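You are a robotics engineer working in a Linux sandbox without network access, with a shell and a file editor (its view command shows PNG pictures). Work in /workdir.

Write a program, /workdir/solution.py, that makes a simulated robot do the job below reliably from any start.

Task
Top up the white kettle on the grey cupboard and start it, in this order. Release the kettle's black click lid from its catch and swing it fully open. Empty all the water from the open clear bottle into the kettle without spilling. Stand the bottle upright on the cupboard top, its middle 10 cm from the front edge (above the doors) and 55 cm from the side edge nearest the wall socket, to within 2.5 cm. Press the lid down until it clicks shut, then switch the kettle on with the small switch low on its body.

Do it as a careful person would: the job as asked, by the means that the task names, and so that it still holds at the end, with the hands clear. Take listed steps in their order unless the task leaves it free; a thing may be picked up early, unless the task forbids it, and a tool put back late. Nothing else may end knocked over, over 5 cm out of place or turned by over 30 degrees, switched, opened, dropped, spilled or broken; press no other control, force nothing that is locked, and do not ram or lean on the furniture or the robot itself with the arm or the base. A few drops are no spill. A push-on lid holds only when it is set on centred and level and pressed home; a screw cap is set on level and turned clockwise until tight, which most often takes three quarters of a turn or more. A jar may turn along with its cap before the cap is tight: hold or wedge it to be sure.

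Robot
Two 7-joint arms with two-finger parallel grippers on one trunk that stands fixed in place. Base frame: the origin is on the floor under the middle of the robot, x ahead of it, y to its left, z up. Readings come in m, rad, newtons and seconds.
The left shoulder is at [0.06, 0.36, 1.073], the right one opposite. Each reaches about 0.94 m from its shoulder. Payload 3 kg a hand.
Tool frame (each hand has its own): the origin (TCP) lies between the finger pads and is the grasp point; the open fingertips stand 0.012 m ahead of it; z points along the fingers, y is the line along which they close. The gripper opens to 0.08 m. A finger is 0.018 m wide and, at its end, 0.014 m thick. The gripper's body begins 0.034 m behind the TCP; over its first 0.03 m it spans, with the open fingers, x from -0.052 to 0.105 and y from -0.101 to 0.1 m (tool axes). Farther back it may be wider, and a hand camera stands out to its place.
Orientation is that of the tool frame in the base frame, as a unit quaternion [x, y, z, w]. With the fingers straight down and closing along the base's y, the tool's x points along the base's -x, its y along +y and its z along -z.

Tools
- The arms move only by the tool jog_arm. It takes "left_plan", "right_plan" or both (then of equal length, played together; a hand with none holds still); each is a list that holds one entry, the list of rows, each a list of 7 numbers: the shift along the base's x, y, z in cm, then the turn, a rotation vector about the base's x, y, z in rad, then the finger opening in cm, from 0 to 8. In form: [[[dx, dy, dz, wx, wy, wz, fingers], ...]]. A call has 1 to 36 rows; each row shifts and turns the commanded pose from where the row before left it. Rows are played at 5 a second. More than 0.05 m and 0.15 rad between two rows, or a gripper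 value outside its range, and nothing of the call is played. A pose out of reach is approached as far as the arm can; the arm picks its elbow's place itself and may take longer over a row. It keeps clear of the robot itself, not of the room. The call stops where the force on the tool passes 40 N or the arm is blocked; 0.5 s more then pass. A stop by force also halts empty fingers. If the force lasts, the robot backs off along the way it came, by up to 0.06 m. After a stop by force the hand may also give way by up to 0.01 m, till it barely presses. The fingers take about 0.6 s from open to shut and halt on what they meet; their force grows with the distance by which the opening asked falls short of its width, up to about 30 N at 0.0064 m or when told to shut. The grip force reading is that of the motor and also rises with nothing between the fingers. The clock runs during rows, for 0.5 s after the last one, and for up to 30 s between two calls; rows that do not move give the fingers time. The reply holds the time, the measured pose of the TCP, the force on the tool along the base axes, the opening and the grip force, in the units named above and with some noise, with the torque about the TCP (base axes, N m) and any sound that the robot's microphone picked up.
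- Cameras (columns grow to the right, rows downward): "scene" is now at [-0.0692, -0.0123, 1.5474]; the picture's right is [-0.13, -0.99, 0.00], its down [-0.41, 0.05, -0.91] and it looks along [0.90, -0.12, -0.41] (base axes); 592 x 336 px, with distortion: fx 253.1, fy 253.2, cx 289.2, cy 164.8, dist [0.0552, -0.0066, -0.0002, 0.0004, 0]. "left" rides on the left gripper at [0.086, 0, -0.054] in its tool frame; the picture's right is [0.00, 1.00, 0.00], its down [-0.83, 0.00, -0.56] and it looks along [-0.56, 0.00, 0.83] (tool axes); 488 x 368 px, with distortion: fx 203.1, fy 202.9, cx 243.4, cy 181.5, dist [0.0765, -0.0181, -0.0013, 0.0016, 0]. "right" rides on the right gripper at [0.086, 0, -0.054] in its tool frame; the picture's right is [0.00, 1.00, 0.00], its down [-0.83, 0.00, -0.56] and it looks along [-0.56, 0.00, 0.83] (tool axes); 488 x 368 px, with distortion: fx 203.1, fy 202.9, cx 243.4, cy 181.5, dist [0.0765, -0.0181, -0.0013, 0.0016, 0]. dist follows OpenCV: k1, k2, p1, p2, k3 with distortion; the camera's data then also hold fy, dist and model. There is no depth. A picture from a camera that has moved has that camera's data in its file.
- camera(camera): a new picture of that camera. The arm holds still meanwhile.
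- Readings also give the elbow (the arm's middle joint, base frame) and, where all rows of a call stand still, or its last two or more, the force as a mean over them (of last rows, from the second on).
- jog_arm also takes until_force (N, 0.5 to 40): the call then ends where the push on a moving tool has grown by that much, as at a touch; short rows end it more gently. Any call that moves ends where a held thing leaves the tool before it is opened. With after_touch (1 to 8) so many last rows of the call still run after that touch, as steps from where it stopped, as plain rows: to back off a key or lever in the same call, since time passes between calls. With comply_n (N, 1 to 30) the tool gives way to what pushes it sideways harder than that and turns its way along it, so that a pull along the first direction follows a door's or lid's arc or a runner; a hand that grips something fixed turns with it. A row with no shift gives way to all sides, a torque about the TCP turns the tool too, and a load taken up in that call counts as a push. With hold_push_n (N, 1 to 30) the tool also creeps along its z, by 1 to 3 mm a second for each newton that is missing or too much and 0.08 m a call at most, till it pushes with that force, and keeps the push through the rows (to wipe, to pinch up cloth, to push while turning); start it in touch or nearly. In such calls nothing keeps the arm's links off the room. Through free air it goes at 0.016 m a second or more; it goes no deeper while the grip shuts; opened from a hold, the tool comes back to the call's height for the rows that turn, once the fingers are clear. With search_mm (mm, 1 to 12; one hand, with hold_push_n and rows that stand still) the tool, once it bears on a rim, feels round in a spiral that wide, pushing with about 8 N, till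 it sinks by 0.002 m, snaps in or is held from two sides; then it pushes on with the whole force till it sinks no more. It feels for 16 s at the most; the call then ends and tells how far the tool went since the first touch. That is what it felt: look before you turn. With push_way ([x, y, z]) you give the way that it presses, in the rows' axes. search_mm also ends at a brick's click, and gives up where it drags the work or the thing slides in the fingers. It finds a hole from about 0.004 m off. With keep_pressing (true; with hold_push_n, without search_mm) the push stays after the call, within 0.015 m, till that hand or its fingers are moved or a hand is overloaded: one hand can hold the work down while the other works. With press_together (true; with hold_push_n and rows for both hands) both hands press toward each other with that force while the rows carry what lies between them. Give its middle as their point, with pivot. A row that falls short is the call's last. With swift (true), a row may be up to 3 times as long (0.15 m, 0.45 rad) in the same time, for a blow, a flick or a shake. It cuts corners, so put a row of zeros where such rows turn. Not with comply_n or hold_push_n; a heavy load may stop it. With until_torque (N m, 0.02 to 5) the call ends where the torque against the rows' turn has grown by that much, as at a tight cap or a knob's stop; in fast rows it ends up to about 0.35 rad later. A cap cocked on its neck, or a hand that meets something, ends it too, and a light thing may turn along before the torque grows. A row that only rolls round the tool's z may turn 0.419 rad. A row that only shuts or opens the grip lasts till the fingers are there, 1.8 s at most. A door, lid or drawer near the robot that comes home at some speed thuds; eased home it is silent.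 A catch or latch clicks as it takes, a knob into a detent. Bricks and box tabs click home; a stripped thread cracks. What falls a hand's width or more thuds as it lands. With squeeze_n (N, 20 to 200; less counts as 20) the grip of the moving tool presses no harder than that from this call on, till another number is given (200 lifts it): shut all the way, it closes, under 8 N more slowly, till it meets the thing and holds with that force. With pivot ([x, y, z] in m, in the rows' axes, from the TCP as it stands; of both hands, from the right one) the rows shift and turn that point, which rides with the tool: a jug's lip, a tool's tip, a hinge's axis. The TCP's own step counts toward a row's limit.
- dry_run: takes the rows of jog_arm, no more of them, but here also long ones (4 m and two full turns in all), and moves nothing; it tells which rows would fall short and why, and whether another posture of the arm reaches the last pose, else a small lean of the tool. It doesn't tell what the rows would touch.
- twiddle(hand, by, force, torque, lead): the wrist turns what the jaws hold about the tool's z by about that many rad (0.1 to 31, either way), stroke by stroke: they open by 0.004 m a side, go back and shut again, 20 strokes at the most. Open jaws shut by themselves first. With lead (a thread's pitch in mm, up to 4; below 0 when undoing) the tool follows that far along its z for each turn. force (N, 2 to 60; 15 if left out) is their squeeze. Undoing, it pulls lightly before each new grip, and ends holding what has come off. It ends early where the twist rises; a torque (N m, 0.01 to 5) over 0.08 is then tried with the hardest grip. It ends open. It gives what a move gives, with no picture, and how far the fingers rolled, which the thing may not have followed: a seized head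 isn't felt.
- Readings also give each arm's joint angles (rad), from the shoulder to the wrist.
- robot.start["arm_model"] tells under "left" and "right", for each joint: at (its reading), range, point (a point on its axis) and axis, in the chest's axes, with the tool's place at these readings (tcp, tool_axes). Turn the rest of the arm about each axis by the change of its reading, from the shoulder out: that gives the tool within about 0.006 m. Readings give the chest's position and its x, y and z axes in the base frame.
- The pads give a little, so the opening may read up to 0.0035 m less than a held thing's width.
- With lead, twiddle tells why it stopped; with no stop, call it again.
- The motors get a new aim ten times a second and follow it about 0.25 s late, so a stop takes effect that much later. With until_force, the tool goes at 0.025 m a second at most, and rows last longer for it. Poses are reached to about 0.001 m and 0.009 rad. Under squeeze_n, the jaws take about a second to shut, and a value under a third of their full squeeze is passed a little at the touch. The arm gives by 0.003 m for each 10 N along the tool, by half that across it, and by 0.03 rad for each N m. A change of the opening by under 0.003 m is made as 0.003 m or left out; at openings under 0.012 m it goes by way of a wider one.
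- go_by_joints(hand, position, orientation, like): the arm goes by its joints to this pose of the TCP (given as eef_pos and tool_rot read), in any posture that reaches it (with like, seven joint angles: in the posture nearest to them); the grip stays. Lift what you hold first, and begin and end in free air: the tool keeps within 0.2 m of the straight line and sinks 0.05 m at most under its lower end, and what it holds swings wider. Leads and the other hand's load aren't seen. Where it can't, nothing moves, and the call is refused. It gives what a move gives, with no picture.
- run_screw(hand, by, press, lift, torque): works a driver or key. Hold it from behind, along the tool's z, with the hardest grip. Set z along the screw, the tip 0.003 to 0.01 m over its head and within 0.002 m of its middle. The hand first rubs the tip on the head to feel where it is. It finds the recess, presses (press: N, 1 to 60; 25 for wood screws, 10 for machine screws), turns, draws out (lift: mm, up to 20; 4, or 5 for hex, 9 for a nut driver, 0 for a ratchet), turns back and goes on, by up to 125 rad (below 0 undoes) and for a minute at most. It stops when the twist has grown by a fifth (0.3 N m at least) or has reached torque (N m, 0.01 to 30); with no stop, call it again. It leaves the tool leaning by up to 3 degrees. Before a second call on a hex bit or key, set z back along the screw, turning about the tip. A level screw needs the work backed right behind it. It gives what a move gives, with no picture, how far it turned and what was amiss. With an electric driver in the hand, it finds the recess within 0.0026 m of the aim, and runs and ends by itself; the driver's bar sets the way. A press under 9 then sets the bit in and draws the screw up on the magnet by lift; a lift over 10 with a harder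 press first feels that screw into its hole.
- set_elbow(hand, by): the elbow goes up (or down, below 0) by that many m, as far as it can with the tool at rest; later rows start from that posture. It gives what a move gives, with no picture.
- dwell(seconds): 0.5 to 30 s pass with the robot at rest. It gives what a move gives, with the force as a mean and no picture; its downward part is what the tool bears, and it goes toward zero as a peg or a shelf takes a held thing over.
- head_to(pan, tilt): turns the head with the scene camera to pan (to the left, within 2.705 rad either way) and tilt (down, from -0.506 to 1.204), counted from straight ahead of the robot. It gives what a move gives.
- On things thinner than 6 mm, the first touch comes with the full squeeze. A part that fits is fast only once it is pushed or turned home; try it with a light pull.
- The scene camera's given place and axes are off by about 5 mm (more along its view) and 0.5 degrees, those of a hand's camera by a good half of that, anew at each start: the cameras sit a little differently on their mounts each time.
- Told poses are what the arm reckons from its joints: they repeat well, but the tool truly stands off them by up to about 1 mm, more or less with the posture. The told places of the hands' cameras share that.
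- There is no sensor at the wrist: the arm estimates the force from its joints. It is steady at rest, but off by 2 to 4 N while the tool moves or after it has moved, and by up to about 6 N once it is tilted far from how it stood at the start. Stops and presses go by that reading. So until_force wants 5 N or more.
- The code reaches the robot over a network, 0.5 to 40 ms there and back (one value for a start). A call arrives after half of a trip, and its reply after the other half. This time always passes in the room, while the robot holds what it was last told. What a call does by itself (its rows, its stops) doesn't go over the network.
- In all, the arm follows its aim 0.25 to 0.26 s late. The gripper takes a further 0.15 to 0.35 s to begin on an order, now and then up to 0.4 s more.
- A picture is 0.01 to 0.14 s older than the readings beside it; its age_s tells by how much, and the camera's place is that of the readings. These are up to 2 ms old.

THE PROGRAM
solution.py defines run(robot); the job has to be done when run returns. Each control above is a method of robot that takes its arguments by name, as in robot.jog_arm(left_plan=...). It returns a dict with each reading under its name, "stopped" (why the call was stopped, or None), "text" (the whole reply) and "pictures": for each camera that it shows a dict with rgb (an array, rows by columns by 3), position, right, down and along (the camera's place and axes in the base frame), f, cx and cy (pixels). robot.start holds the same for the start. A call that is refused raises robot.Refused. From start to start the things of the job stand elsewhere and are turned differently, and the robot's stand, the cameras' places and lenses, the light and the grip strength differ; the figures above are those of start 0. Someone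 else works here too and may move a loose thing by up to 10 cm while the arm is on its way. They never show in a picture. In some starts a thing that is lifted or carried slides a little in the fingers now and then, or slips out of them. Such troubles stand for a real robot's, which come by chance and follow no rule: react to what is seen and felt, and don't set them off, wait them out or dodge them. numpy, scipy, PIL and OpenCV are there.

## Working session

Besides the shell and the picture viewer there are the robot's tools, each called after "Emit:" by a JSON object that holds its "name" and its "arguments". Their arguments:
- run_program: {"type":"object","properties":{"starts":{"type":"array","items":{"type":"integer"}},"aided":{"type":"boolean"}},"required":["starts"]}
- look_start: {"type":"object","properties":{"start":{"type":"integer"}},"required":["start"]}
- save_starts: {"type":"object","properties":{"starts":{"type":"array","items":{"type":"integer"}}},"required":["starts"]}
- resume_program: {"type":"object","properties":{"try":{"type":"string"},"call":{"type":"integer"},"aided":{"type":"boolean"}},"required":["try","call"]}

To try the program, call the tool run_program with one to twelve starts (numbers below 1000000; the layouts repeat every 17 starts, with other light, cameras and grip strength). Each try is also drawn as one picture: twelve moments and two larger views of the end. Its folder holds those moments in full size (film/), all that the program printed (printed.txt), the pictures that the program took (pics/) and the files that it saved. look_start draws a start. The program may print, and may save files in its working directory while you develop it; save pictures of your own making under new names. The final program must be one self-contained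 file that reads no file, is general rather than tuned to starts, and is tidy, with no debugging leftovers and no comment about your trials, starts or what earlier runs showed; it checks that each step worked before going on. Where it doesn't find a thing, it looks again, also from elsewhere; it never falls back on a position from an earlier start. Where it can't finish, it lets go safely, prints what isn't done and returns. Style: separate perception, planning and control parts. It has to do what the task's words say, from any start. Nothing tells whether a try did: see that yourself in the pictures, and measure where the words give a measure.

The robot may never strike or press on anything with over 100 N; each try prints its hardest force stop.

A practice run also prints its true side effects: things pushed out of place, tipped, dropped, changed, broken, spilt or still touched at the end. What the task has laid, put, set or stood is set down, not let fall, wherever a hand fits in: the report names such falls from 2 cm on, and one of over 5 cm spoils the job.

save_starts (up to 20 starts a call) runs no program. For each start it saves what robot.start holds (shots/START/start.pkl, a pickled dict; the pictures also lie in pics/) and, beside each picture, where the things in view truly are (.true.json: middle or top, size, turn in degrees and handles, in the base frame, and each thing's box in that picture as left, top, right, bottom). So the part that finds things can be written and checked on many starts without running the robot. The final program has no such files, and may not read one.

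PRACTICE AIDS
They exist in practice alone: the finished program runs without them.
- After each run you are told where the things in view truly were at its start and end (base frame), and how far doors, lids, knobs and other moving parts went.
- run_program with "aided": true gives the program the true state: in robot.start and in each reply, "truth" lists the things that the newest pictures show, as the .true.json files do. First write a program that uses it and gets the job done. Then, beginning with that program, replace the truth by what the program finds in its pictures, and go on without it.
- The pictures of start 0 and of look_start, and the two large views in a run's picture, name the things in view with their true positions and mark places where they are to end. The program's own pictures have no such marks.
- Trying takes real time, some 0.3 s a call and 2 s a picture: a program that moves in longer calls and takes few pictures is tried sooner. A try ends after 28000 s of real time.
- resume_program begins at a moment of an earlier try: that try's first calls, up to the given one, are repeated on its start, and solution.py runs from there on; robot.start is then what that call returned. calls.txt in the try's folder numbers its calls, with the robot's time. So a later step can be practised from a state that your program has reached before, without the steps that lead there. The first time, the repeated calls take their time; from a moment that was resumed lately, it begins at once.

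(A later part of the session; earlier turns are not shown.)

View /tmp/a.png

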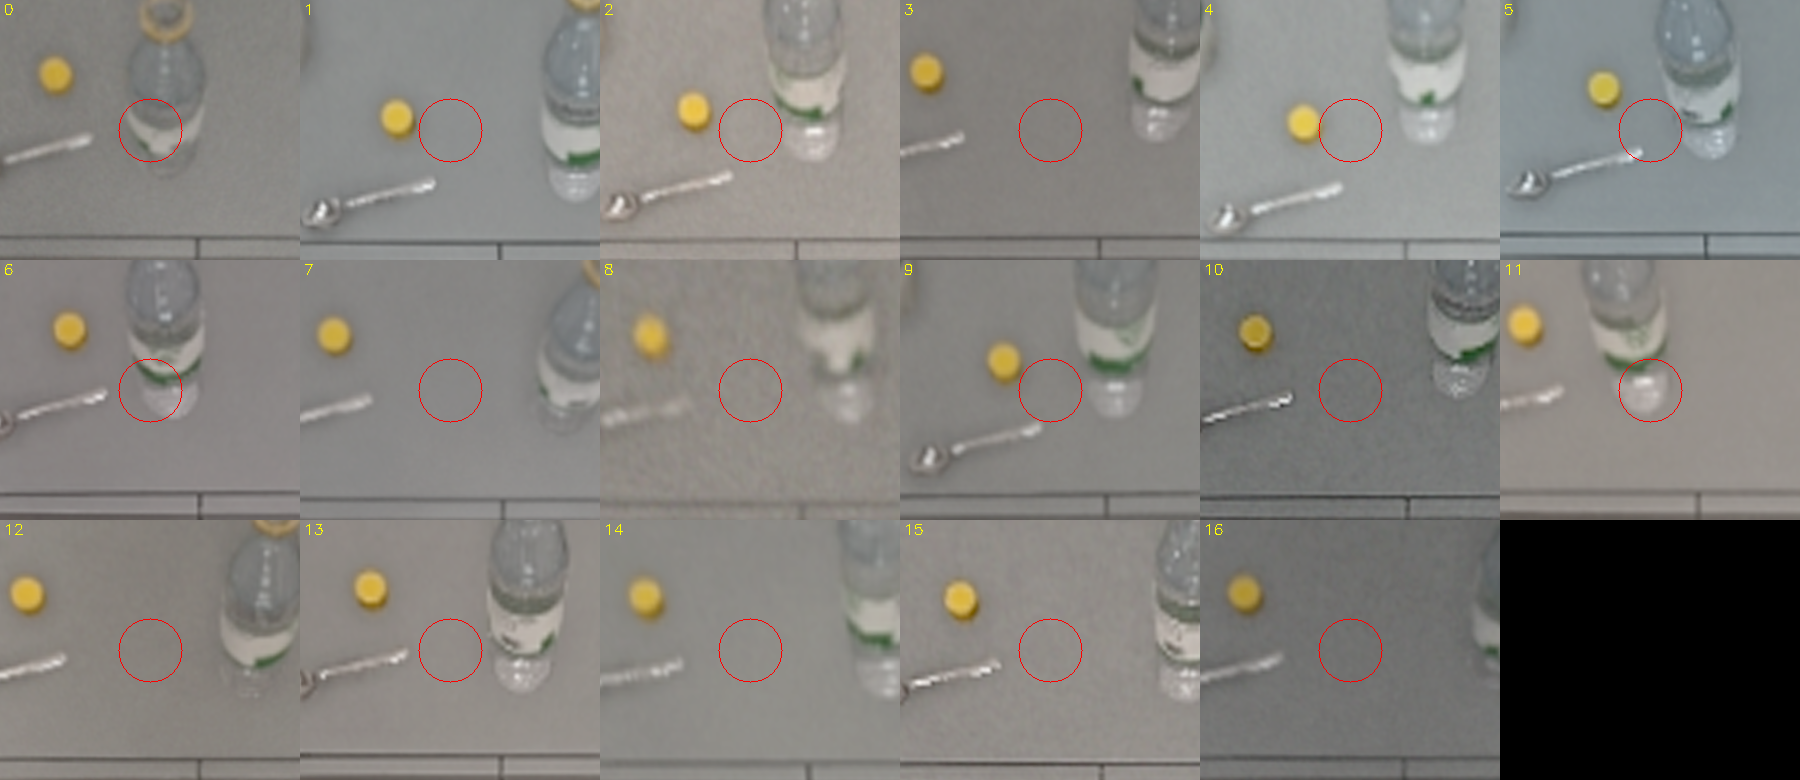

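View /tmp/b.png

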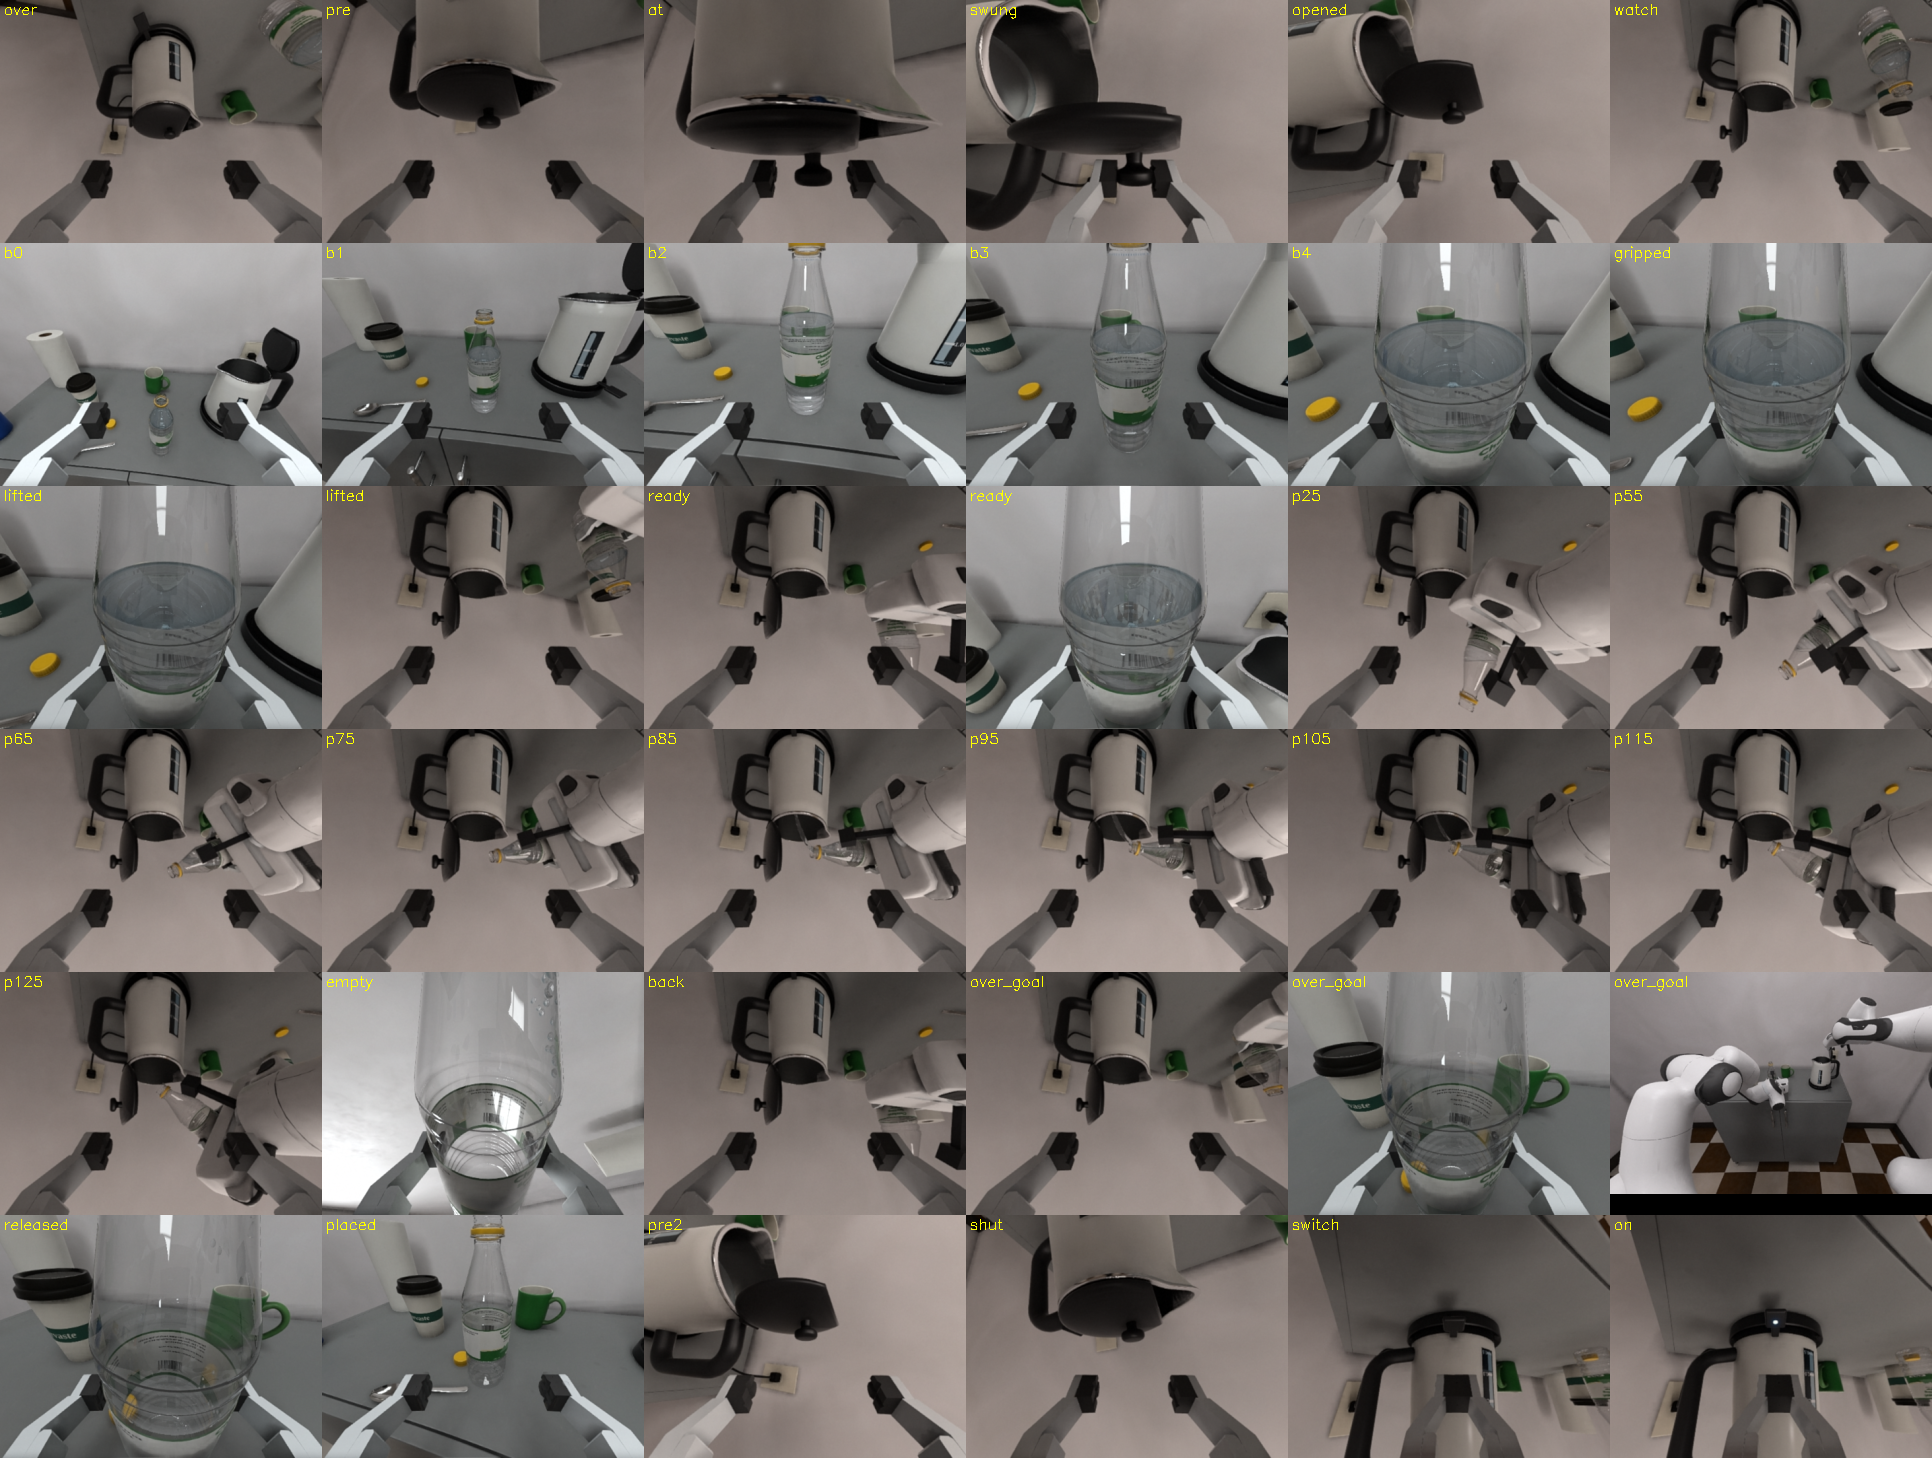

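```bash
cd /workdir; ls; ls dev runs; cat dev/ctl0.py
```

```text
dev
pics
runs
shots
solution.py
start0
dev:
base.py
collect.py
ctl0.py
e1.py
e2.py
e3.py
e4.py
e5.py
e6.py
kin.py
mont.py
tab.py
vis.py

runs:
002_start1
003_start0
004_start0
005_start0
006_start0
007_start0
008_start0
009_start0
010_start1
011_start1
import pickle
import cv2
import numpy as np
from scipy.spatial.transform import Rotation
np.set_printoptions(precision=4,suppress=True,linewidth=200)
UP = np.array([0.0, 0.0, 1.0])
CAMERA_IN_TOOL = np.array([0.086, 0.0, -0.054])

def pose(position=(0, 0, 0), rotation=np.eye(3)):
    m = np.eye(4); m[:3, :3], m[:3, 3] = rotation, position
    return m
def turn(axis, degrees):
    return Rotation.from_rotvec(np.asarray(axis, float) * np.radians(degrees)).as_matrix()
def apply(m, points):
    return np.asarray(points, float) @ m[:3, :3].T + m[:3, 3]
def about(point, axis, degrees):
    r = turn(axis, degrees)
    return pose(point - r @ point, r)
def shifted(m, by):
    return pose(by) @ m
def backed(m, d):
    return m @ pose((0, 0, -d))
def aim(heading, pitch, roll=0.0):
    level = np.array([[0.0, 0, 1], [0, -1, 0], [1, 0, 0]])
    return turn(UP, heading) @ turn((0, 1, 0), pitch) @ level @ turn(UP, roll)
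def gap(a, b):
    return b[:3, 3] - a[:3, 3], Rotation.from_matrix(b[:3, :3] @ a[:3, :3].T).as_rotvec()

class Hand:
    def __init__(self, robot, side):
        self.robot, self.side = robot, side
        self._read(robot.start)
        self.target, self.opening = self.pose, min(self.width, 0.08)
    def _read(self, reply):
        s = self.side; self.reply = reply
        self.pose = pose(reply[s + "_eef_pos"], Rotation.from_quat(reply[s + "_tool_rot"]).as_matrix())
        self.force = np.array(reply[s + "_force"]); self.width = reply[s + "_width"]
        self.stopped = reply["stopped"]
        self.heard = [x for x in reply["text"].split("\n") if x.startswith("heard")]
    def log(self, tag):
        l, h = self.reply, self.side
        d, w = gap(self.pose, self.target)
        print(tag, 't', l['t'], h[0], l[h+'_eef_pos'], 'e %.1f %.3f' % (np.linalg.norm(d)*1e3, np.linalg.norm(w)), 'F', l[h+'_force'], 'w', l[h+'_width'], l[h+'_grip_force'], 'q', np.round(l[h+'_joint angles'], 1).tolist(), (l['stopped'] or '')[:90], self.heard or '')
    def follow(self, way, step=0.04, swing=0.12, tag='', **options):
        rows, at = [], self.target
        for to in way:
            d, w = gap(at, to)
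            n = max(1, int(np.ceil(max(np.linalg.norm(d) / step, np.linalg.norm(w) / swing) - 1e-6)))
            rows += [np.r_[100 * d / n, w / n, 100 * self.opening].tolist()] * n
            at = to
        for i in range(0, len(rows), 36):
            self._read(self.robot.jog_arm(**{self.side + "_plan": [rows[i:i + 36]]}, **options))
            if self.stopped: break
        self.target = at
        self.log(tag)
        d, w = gap(self.pose, at)
        if self.stopped or "comply_n" in options or np.linalg.norm(d) > 0.004 or np.linalg.norm(w) > 0.03:
            self.target = self.pose
    def move(self, to, **k): self.follow([to], **k)
    def fingers(self, opening, **k):
        self.opening = opening; self.follow([self.target], tag='fingers', **k)
    def by_joints(self, to, like):
        self._read(self.robot.go_by_joints(hand=self.side, position=to[:3, 3].tolist(), orientation=Rotation.from_matrix(to[:3, :3]).as_quat().tolist(), like=list(like)))
        self.target = to; self.log('joints'); self.target = self.pose
    def rest(self, s):
        self._read(self.robot.dwell(seconds=s)); self.log('rest')

PROFILE = [(0.0, 0.032), (0.13, 0.032), (0.19, 0.014), (0.213, 0.0135)]
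def load_points(held):
    hs = np.linspace(0, 0.213, 28); rs = np.interp(hs, *zip(*PROFILE)); a = np.linspace(0, 2*np.pi, 16, endpoint=False)
    b = np.array([[r*np.cos(t), r*np.sin(t), h] for h, r in zip(hs, rs) for t in a])
    box = lambda x, y, z: np.stack(np.meshgrid(np.linspace(*x), np.linspace(*y), np.linspace(*z)), -1).reshape(-1, 3)
    return np.vstack([apply(held, b), box((-0.034, 0.032, 7), (-0.104, 0.104, 21), (-0.13, -0.034, 6)), box((0.064, 0.106, 3), (-0.021, 0.021, 3), (-0.08, -0.034, 3)), box((-.009,.009,2),(-.055,.055,2),(-.034,.012,3))])
def pour_way(kettle, held, tilts, heading=8.0):
    pts = load_points(held); out = []
    mouth = apply(held, (0, 0, 0.213)) + (0, 0.0125, 0)
    toward = turn(UP, heading) @ (0, -1, 0)
    for t in tilts:
        r = aim(heading, 0, t)
        lip = apply(kettle, (0, 0, 0.212)) - toward * np.interp(t, (80, 115), (0.028, 0.018))
        m = pose(lip - r @ mouth, r)
        k = apply(np.linalg.inv(kettle) @ m, pts)
        rad = np.hypot(k[:, 0], k[:, 1]); az = np.abs(np.degrees(np.arctan2(k[:, 1], k[:, 0])))
        out_by = rad - np.interp(az, (0, 40), (0.081, 0.066))
        need = 0.212 + 0.015 - k[:, 2] - 8 * np.maximum(0, out_by - 0.012)
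        out.append(shifted(m, UP * max(0.022, need.max())))
    return out
```

```bash
cd /workdir; cat dev/collect.py; cat dev/vis.py; cat dev/mont.py
```

```text
def run(robot):
    L, R = Hand(robot, 'left'), Hand(robot, 'right')
    rec = []; T = {t['name']: t for t in robot.start['truth']}
    def keep(tag, c, p):
        p = dict(p); p['rgb'] = cv2.imencode('.png', p['rgb'])[1]
        rec.append(dict(tag=tag, cam=c, pic=p, truth=dict(T), left=(L.pose, L.width), right=(R.pose, R.width)))
    for c, p in robot.start['pictures'].items(): keep('start', c, p)
    def look(tag, c):
        r = robot.camera(camera=c); T.update({t['name']: t for t in r['truth']}); keep(tag, c, r['pictures'][c])
        b = T['water bottle']; seen = 'water bottle' in [t['name'] for t in r['truth']]
        print('   LOOK', tag, 'lid', T['kettle lid']['now'], 'K', T['kettle']['centre'], T['kettle']['yaw'], 'B', b['centre'], b['tilt'], 'inhand', apply(np.linalg.inv(L.pose), b['centre']).round(3) if seen else None)
    def kettle():
        l = T['kettle lid']; a = np.array(l['axis']); yaw = np.degrees(np.arctan2(a[1], a[0])) + 90
        return pose(l['pivot'], turn(UP, yaw)) @ pose((0.062, 0, -0.215))
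    def view(at, r): return pose(np.array(at) - r @ CAMERA_IN_TOOL, r)
    HINGE = np.array([-0.062, 0, 0.215]); AX = (0, -1, 0)
    def knob(k, a): return k @ about(HINGE, AX, a) @ pose((0.013, 0, 0.240), aim(-110, 52, 180))
    try:
        robot.head_to(pan=0.0, tilt=0.6)
        k = kettle(); top = apply(k, (0, 0, 0.212))
        R.move(view(top + (-0.22, -0.03, 0.15), aim(8, 70, 180))); look('over', 'right')
        R.move(backed(knob(k, 0), 0.06)); look('pre', 'right')
        R.opening = 0.05; R.move(knob(k, 0), step=0.02); look('at', 'right')
        R.fingers(0, squeeze_n=25)
        R.follow([knob(k, a) for a in np.linspace(0, 80, 21)[1:]], step=0.01, comply_n=4, tag='swing'); look('swung', 'right')
        k = kettle(); h = apply(k, HINGE); ax = k[:3, :3] @ AX
        R.follow([about(h, ax, a) @ R.target for a in np.linspace(0, 6, 7)[1:]], until_force=5, tag='stop')
        R.fingers(0.05); R.opening = 0.05
        R.move(backed(R.target, 0.06), step=0.02); look('opened', 'right')
        R.opening = 0.08
        R.follow([shifted(R.target, (-0.05, 0, 0.02)), view(top + (-0.24, -0.09, 0.15), aim(25, 58, 180))]); look('watch', 'right')
        k = kettle()
        def grasp(at):
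            at = np.array(at); return pose((at[0], at[1], 0.94), aim(np.degrees(np.arctan2(at[1] - 0.36, at[0] - 0.06)) + 29, 0)) @ pose((0, 0, -0.003))
        B = lambda: T['water bottle']['centre']
        L.by_joints(shifted(backed(grasp(B()), 0.15), (0, 0, 0.28)), [0.44, -0.35, 0.15, 2.45, -1.96, 0.93, -0.9]); look('b0', 'left')
        for tries in range(4):
            b0 = np.array(B()); ok = True
            for i, (d, up) in enumerate([(0.16, 0.10), (0.10, 0.02), (0.05, 0.02), (0, 0)]):
                L.move(shifted(backed(grasp(b0), d), (0, 0, up)), step=0.04 if i < 2 else 0.02); look('b%d' % (i + 1), 'left')
                if np.linalg.norm(B() - b0) > 0.003:
                    print('MOVED at', i, b0, B()); ok = False
                    L.move(backed(L.target, max(0, 0.16 - d))); break
            if ok: break
        L.rest(0.5); L.fingers(0); look('gripped', 'left')
        L.move(shifted(L.target, (0, 0, 0.03)), step=0.01); L.rest(0.5); look('lifted', 'left'); look('lifted', 'right')
        held = pose((-0.08, 0, 0.003), aim(0, 0).T)
        tilts = np.arange(25, 125.1, 0.625); way = pour_way(k, held, tilts)
        ready = pose(way[0][:3, 3] + (-0.04, 0.10, -0.03), aim(8, 0))
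        up = L.target.copy(); up[2, 3] = 1.06
        L.follow([up, ready], step=0.025); look('ready', 'right'); look('ready', 'left')
        L.follow([shifted(way[0], (-0.01, 0.06, 0)), way[0]], step=0.02, swing=0.05); look('p25', 'right')
        L.follow(way[2:49:2], step=0.01); look('p55', 'right')
        for i in range(48, 160, 16):
            L.follow(way[i + 1:i + 17], step=0.01); look('p%d' % tilts[i + 16], 'right')
        L.rest(2); look('empty', 'left')
        L.follow(way[::-8][1:] + [shifted(way[0], (-0.01, 0.06, 0)), ready], step=0.03, swing=0.1); look('back', 'right')
        c = T['drinks cupboard top']['top'] if 'drinks cupboard top' in T else top + (0.017, 0.302, 0)
        g = grasp((c[0] - 0.112, c[1] + 0.05))
        L.follow([shifted(g, (0, 0, 0.12)), shifted(g, (0, 0, 0.025))], step=0.03); look('over_goal', 'right'); look('over_goal', 'left'); look('over_goal', 'scene')
        L.move(shifted(g, (0, 0, -0.015)), step=0.003, until_force=6)
        for w in (0.0615, 0.0645, 0.068): L.opening = w; L.follow([L.target] * 2)
        L.fingers(0.08); look('released', 'left')
        L.follow([backed(L.target, 0.06), shifted(backed(L.target, 0.11), (0, 0, 0.03))], step=0.02); look('placed', 'left')
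        print('GOAL ERR', np.array(B())[:2] - (c[0] - 0.112, c[1] + 0.05))
        L.move(shifted(backed(L.target, 0.03), (0, 0.03, 0.2)))
        k = kettle(); a0 = T['kettle lid']['now']
        R.follow([shifted(backed(knob(k, a0), 0.06), (-0.05, 0, 0.02)), backed(knob(k, a0), 0.06)]); look('pre2', 'right')
        R.opening = 0.05; R.move(knob(k, a0), step=0.02); R.fingers(0)
        R.follow([knob(k, a) for a in np.linspace(a0, 8, 19)[1:]], step=0.01, comply_n=4, tag='swing')
        R.move(shifted(R.target, (0, 0, -0.02)), step=0.002, until_force=9, tag='press')
        R.fingers(0.05); R.move(backed(R.target, 0.06), step=0.02); look('shut', 'right')
        k = kettle(); s = k @ pose(turn(UP, 120) @ (0.1185, 0, 0.057), aim(-60, 60, 180))
        R.opening = 0
        out = -(s[:3, 2] * (1, 1, 0)) * 2
        R.follow([shifted(s, out * 0.06 + (0, 0, 0.21)), shifted(s, out * 0.04 + (0, 0, 0.06))]); look('switch', 'right')
        R.move(shifted(s, (0, 0, 0.012)), step=0.02)
        R.move(shifted(s, (0, 0, -0.014)), step=0.002, until_force=6, tag='switch')
        R.follow([shifted(s, (0, 0, 0.015)), shifted(s, out * 0.04 + (0, 0, 0.06))], step=0.02); look('on', 'right')
        R.move(shifted(s, out * 0.12 + (0, 0, 0.2)))
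    finally:
        pickle.dump(rec, open('rec.pkl', 'wb'))
import json,cv2,numpy as np
np.set_printoptions(precision=4,suppress=True,linewidth=200)
def load(f):
    f=f.replace('.png','')
    d=json.load(open(f+'.json'));d={k:(np.array(v) if isinstance(v,list) else v) for k,v in d.items()}
    d['rgb']=cv2.imread(f+'.png')[:,:,::-1].copy();return d
def proj(p,X):
    X=np.asarray(X,float)-p['position'];z=X@p['along'];x=X@p['right']/z;y=X@p['down']/z
    k1,k2,p1,p2,k3=p['dist'];r=x*x+y*y;s=1+k1*r+k2*r*r+k3*r**3
    u=p['f']*(x*s+2*p1*x*y+p2*(r+2*x*x))+p['cx'];v=p['fy']*(y*s+p1*(r+2*y*y)+2*p2*x*y)+p['cy']
    bad=(z<=0.005)|(r>3.2)
    return np.stack([np.where(bad,-1e4,u),np.where(bad,-1e4,v)],-1)
def ortho(p,o,a,b,na,nb,res,grid=0.01,lab=None):
    """plane picture: columns along a, rows along b"""
    A,Bv=np.meshgrid(np.arange(na)*res,np.arange(nb)*res)
    X=np.array(o)+A[...,None]*np.array(a)+Bv[...,None]*np.array(b)
    uv=proj(p,X).astype(np.float32)
    im=cv2.remap(p['rgb'][:,:,::-1],uv[...,0],uv[...,1],cv2.INTER_CUBIC)
    im=(255*(im/255.)**0.65).astype(np.uint8)
    if grid:
        ov=im.copy()
        for d,n,hor in((a,na,0),(b,nb,1)):
            d=np.array(d,float);k=np.argmax(abs(d));sg=np.sign(d[k]);c0=np.dot(o,d)
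            for g in np.arange(np.ceil(c0/grid),(c0+n*res)/grid):
                i=int(round((g*grid-c0)/res));big=int(g)%5==0
                col=(0,0,255) if big else (255,255,0)
                cv2.line(ov,(0,i) if hor else (i,0),(na,i) if hor else (i,nb),col,1)
                if big: cv2.putText(im,'%.2f'%(g*grid*sg),(2,i-2) if hor else (i+2,12),0,0.45,(0,255,255),1);cv2.putText(ov,'%.2f'%(g*grid*sg),(2,i-2) if hor else (i+2,12),0,0.45,(0,255,255),1)
        im=cv2.addWeighted(im,0.75,ov,0.25,0)
    return im
import sys, cv2, numpy as np
def mont(files, cols, scale=1.0, labels=None):
    ims=[cv2.imread(f) if isinstance(f,str) else f for f in files]
    ims=[cv2.resize(i,None,fx=scale,fy=scale,interpolation=cv2.INTER_CUBIC if scale>1 else cv2.INTER_AREA) if scale!=1 else i.copy() for i in ims]
    h=max(i.shape[0] for i in ims); w=max(i.shape[1] for i in ims)
    rows=(len(ims)+cols-1)//cols
    out=np.zeros((rows*h,cols*w,3),np.uint8)
    for k,i in enumerate(ims):
        if labels: cv2.putText(i,str(labels[k]),(3,14),0,0.5,(0,255,255),1)
        out[k//cols*h:k//cols*h+i.shape[0],k%cols*w:k%cols*w+i.shape[1]]=i
    return out
if __name__=='__main__':
    o,cols,sc=sys.argv[1],int(sys.argv[2]),float(sys.argv[3])
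    fs=sys.argv[4:]
    cv2.imwrite(o,mont(fs,cols,sc,[f[-32:] for f in fs]))
```

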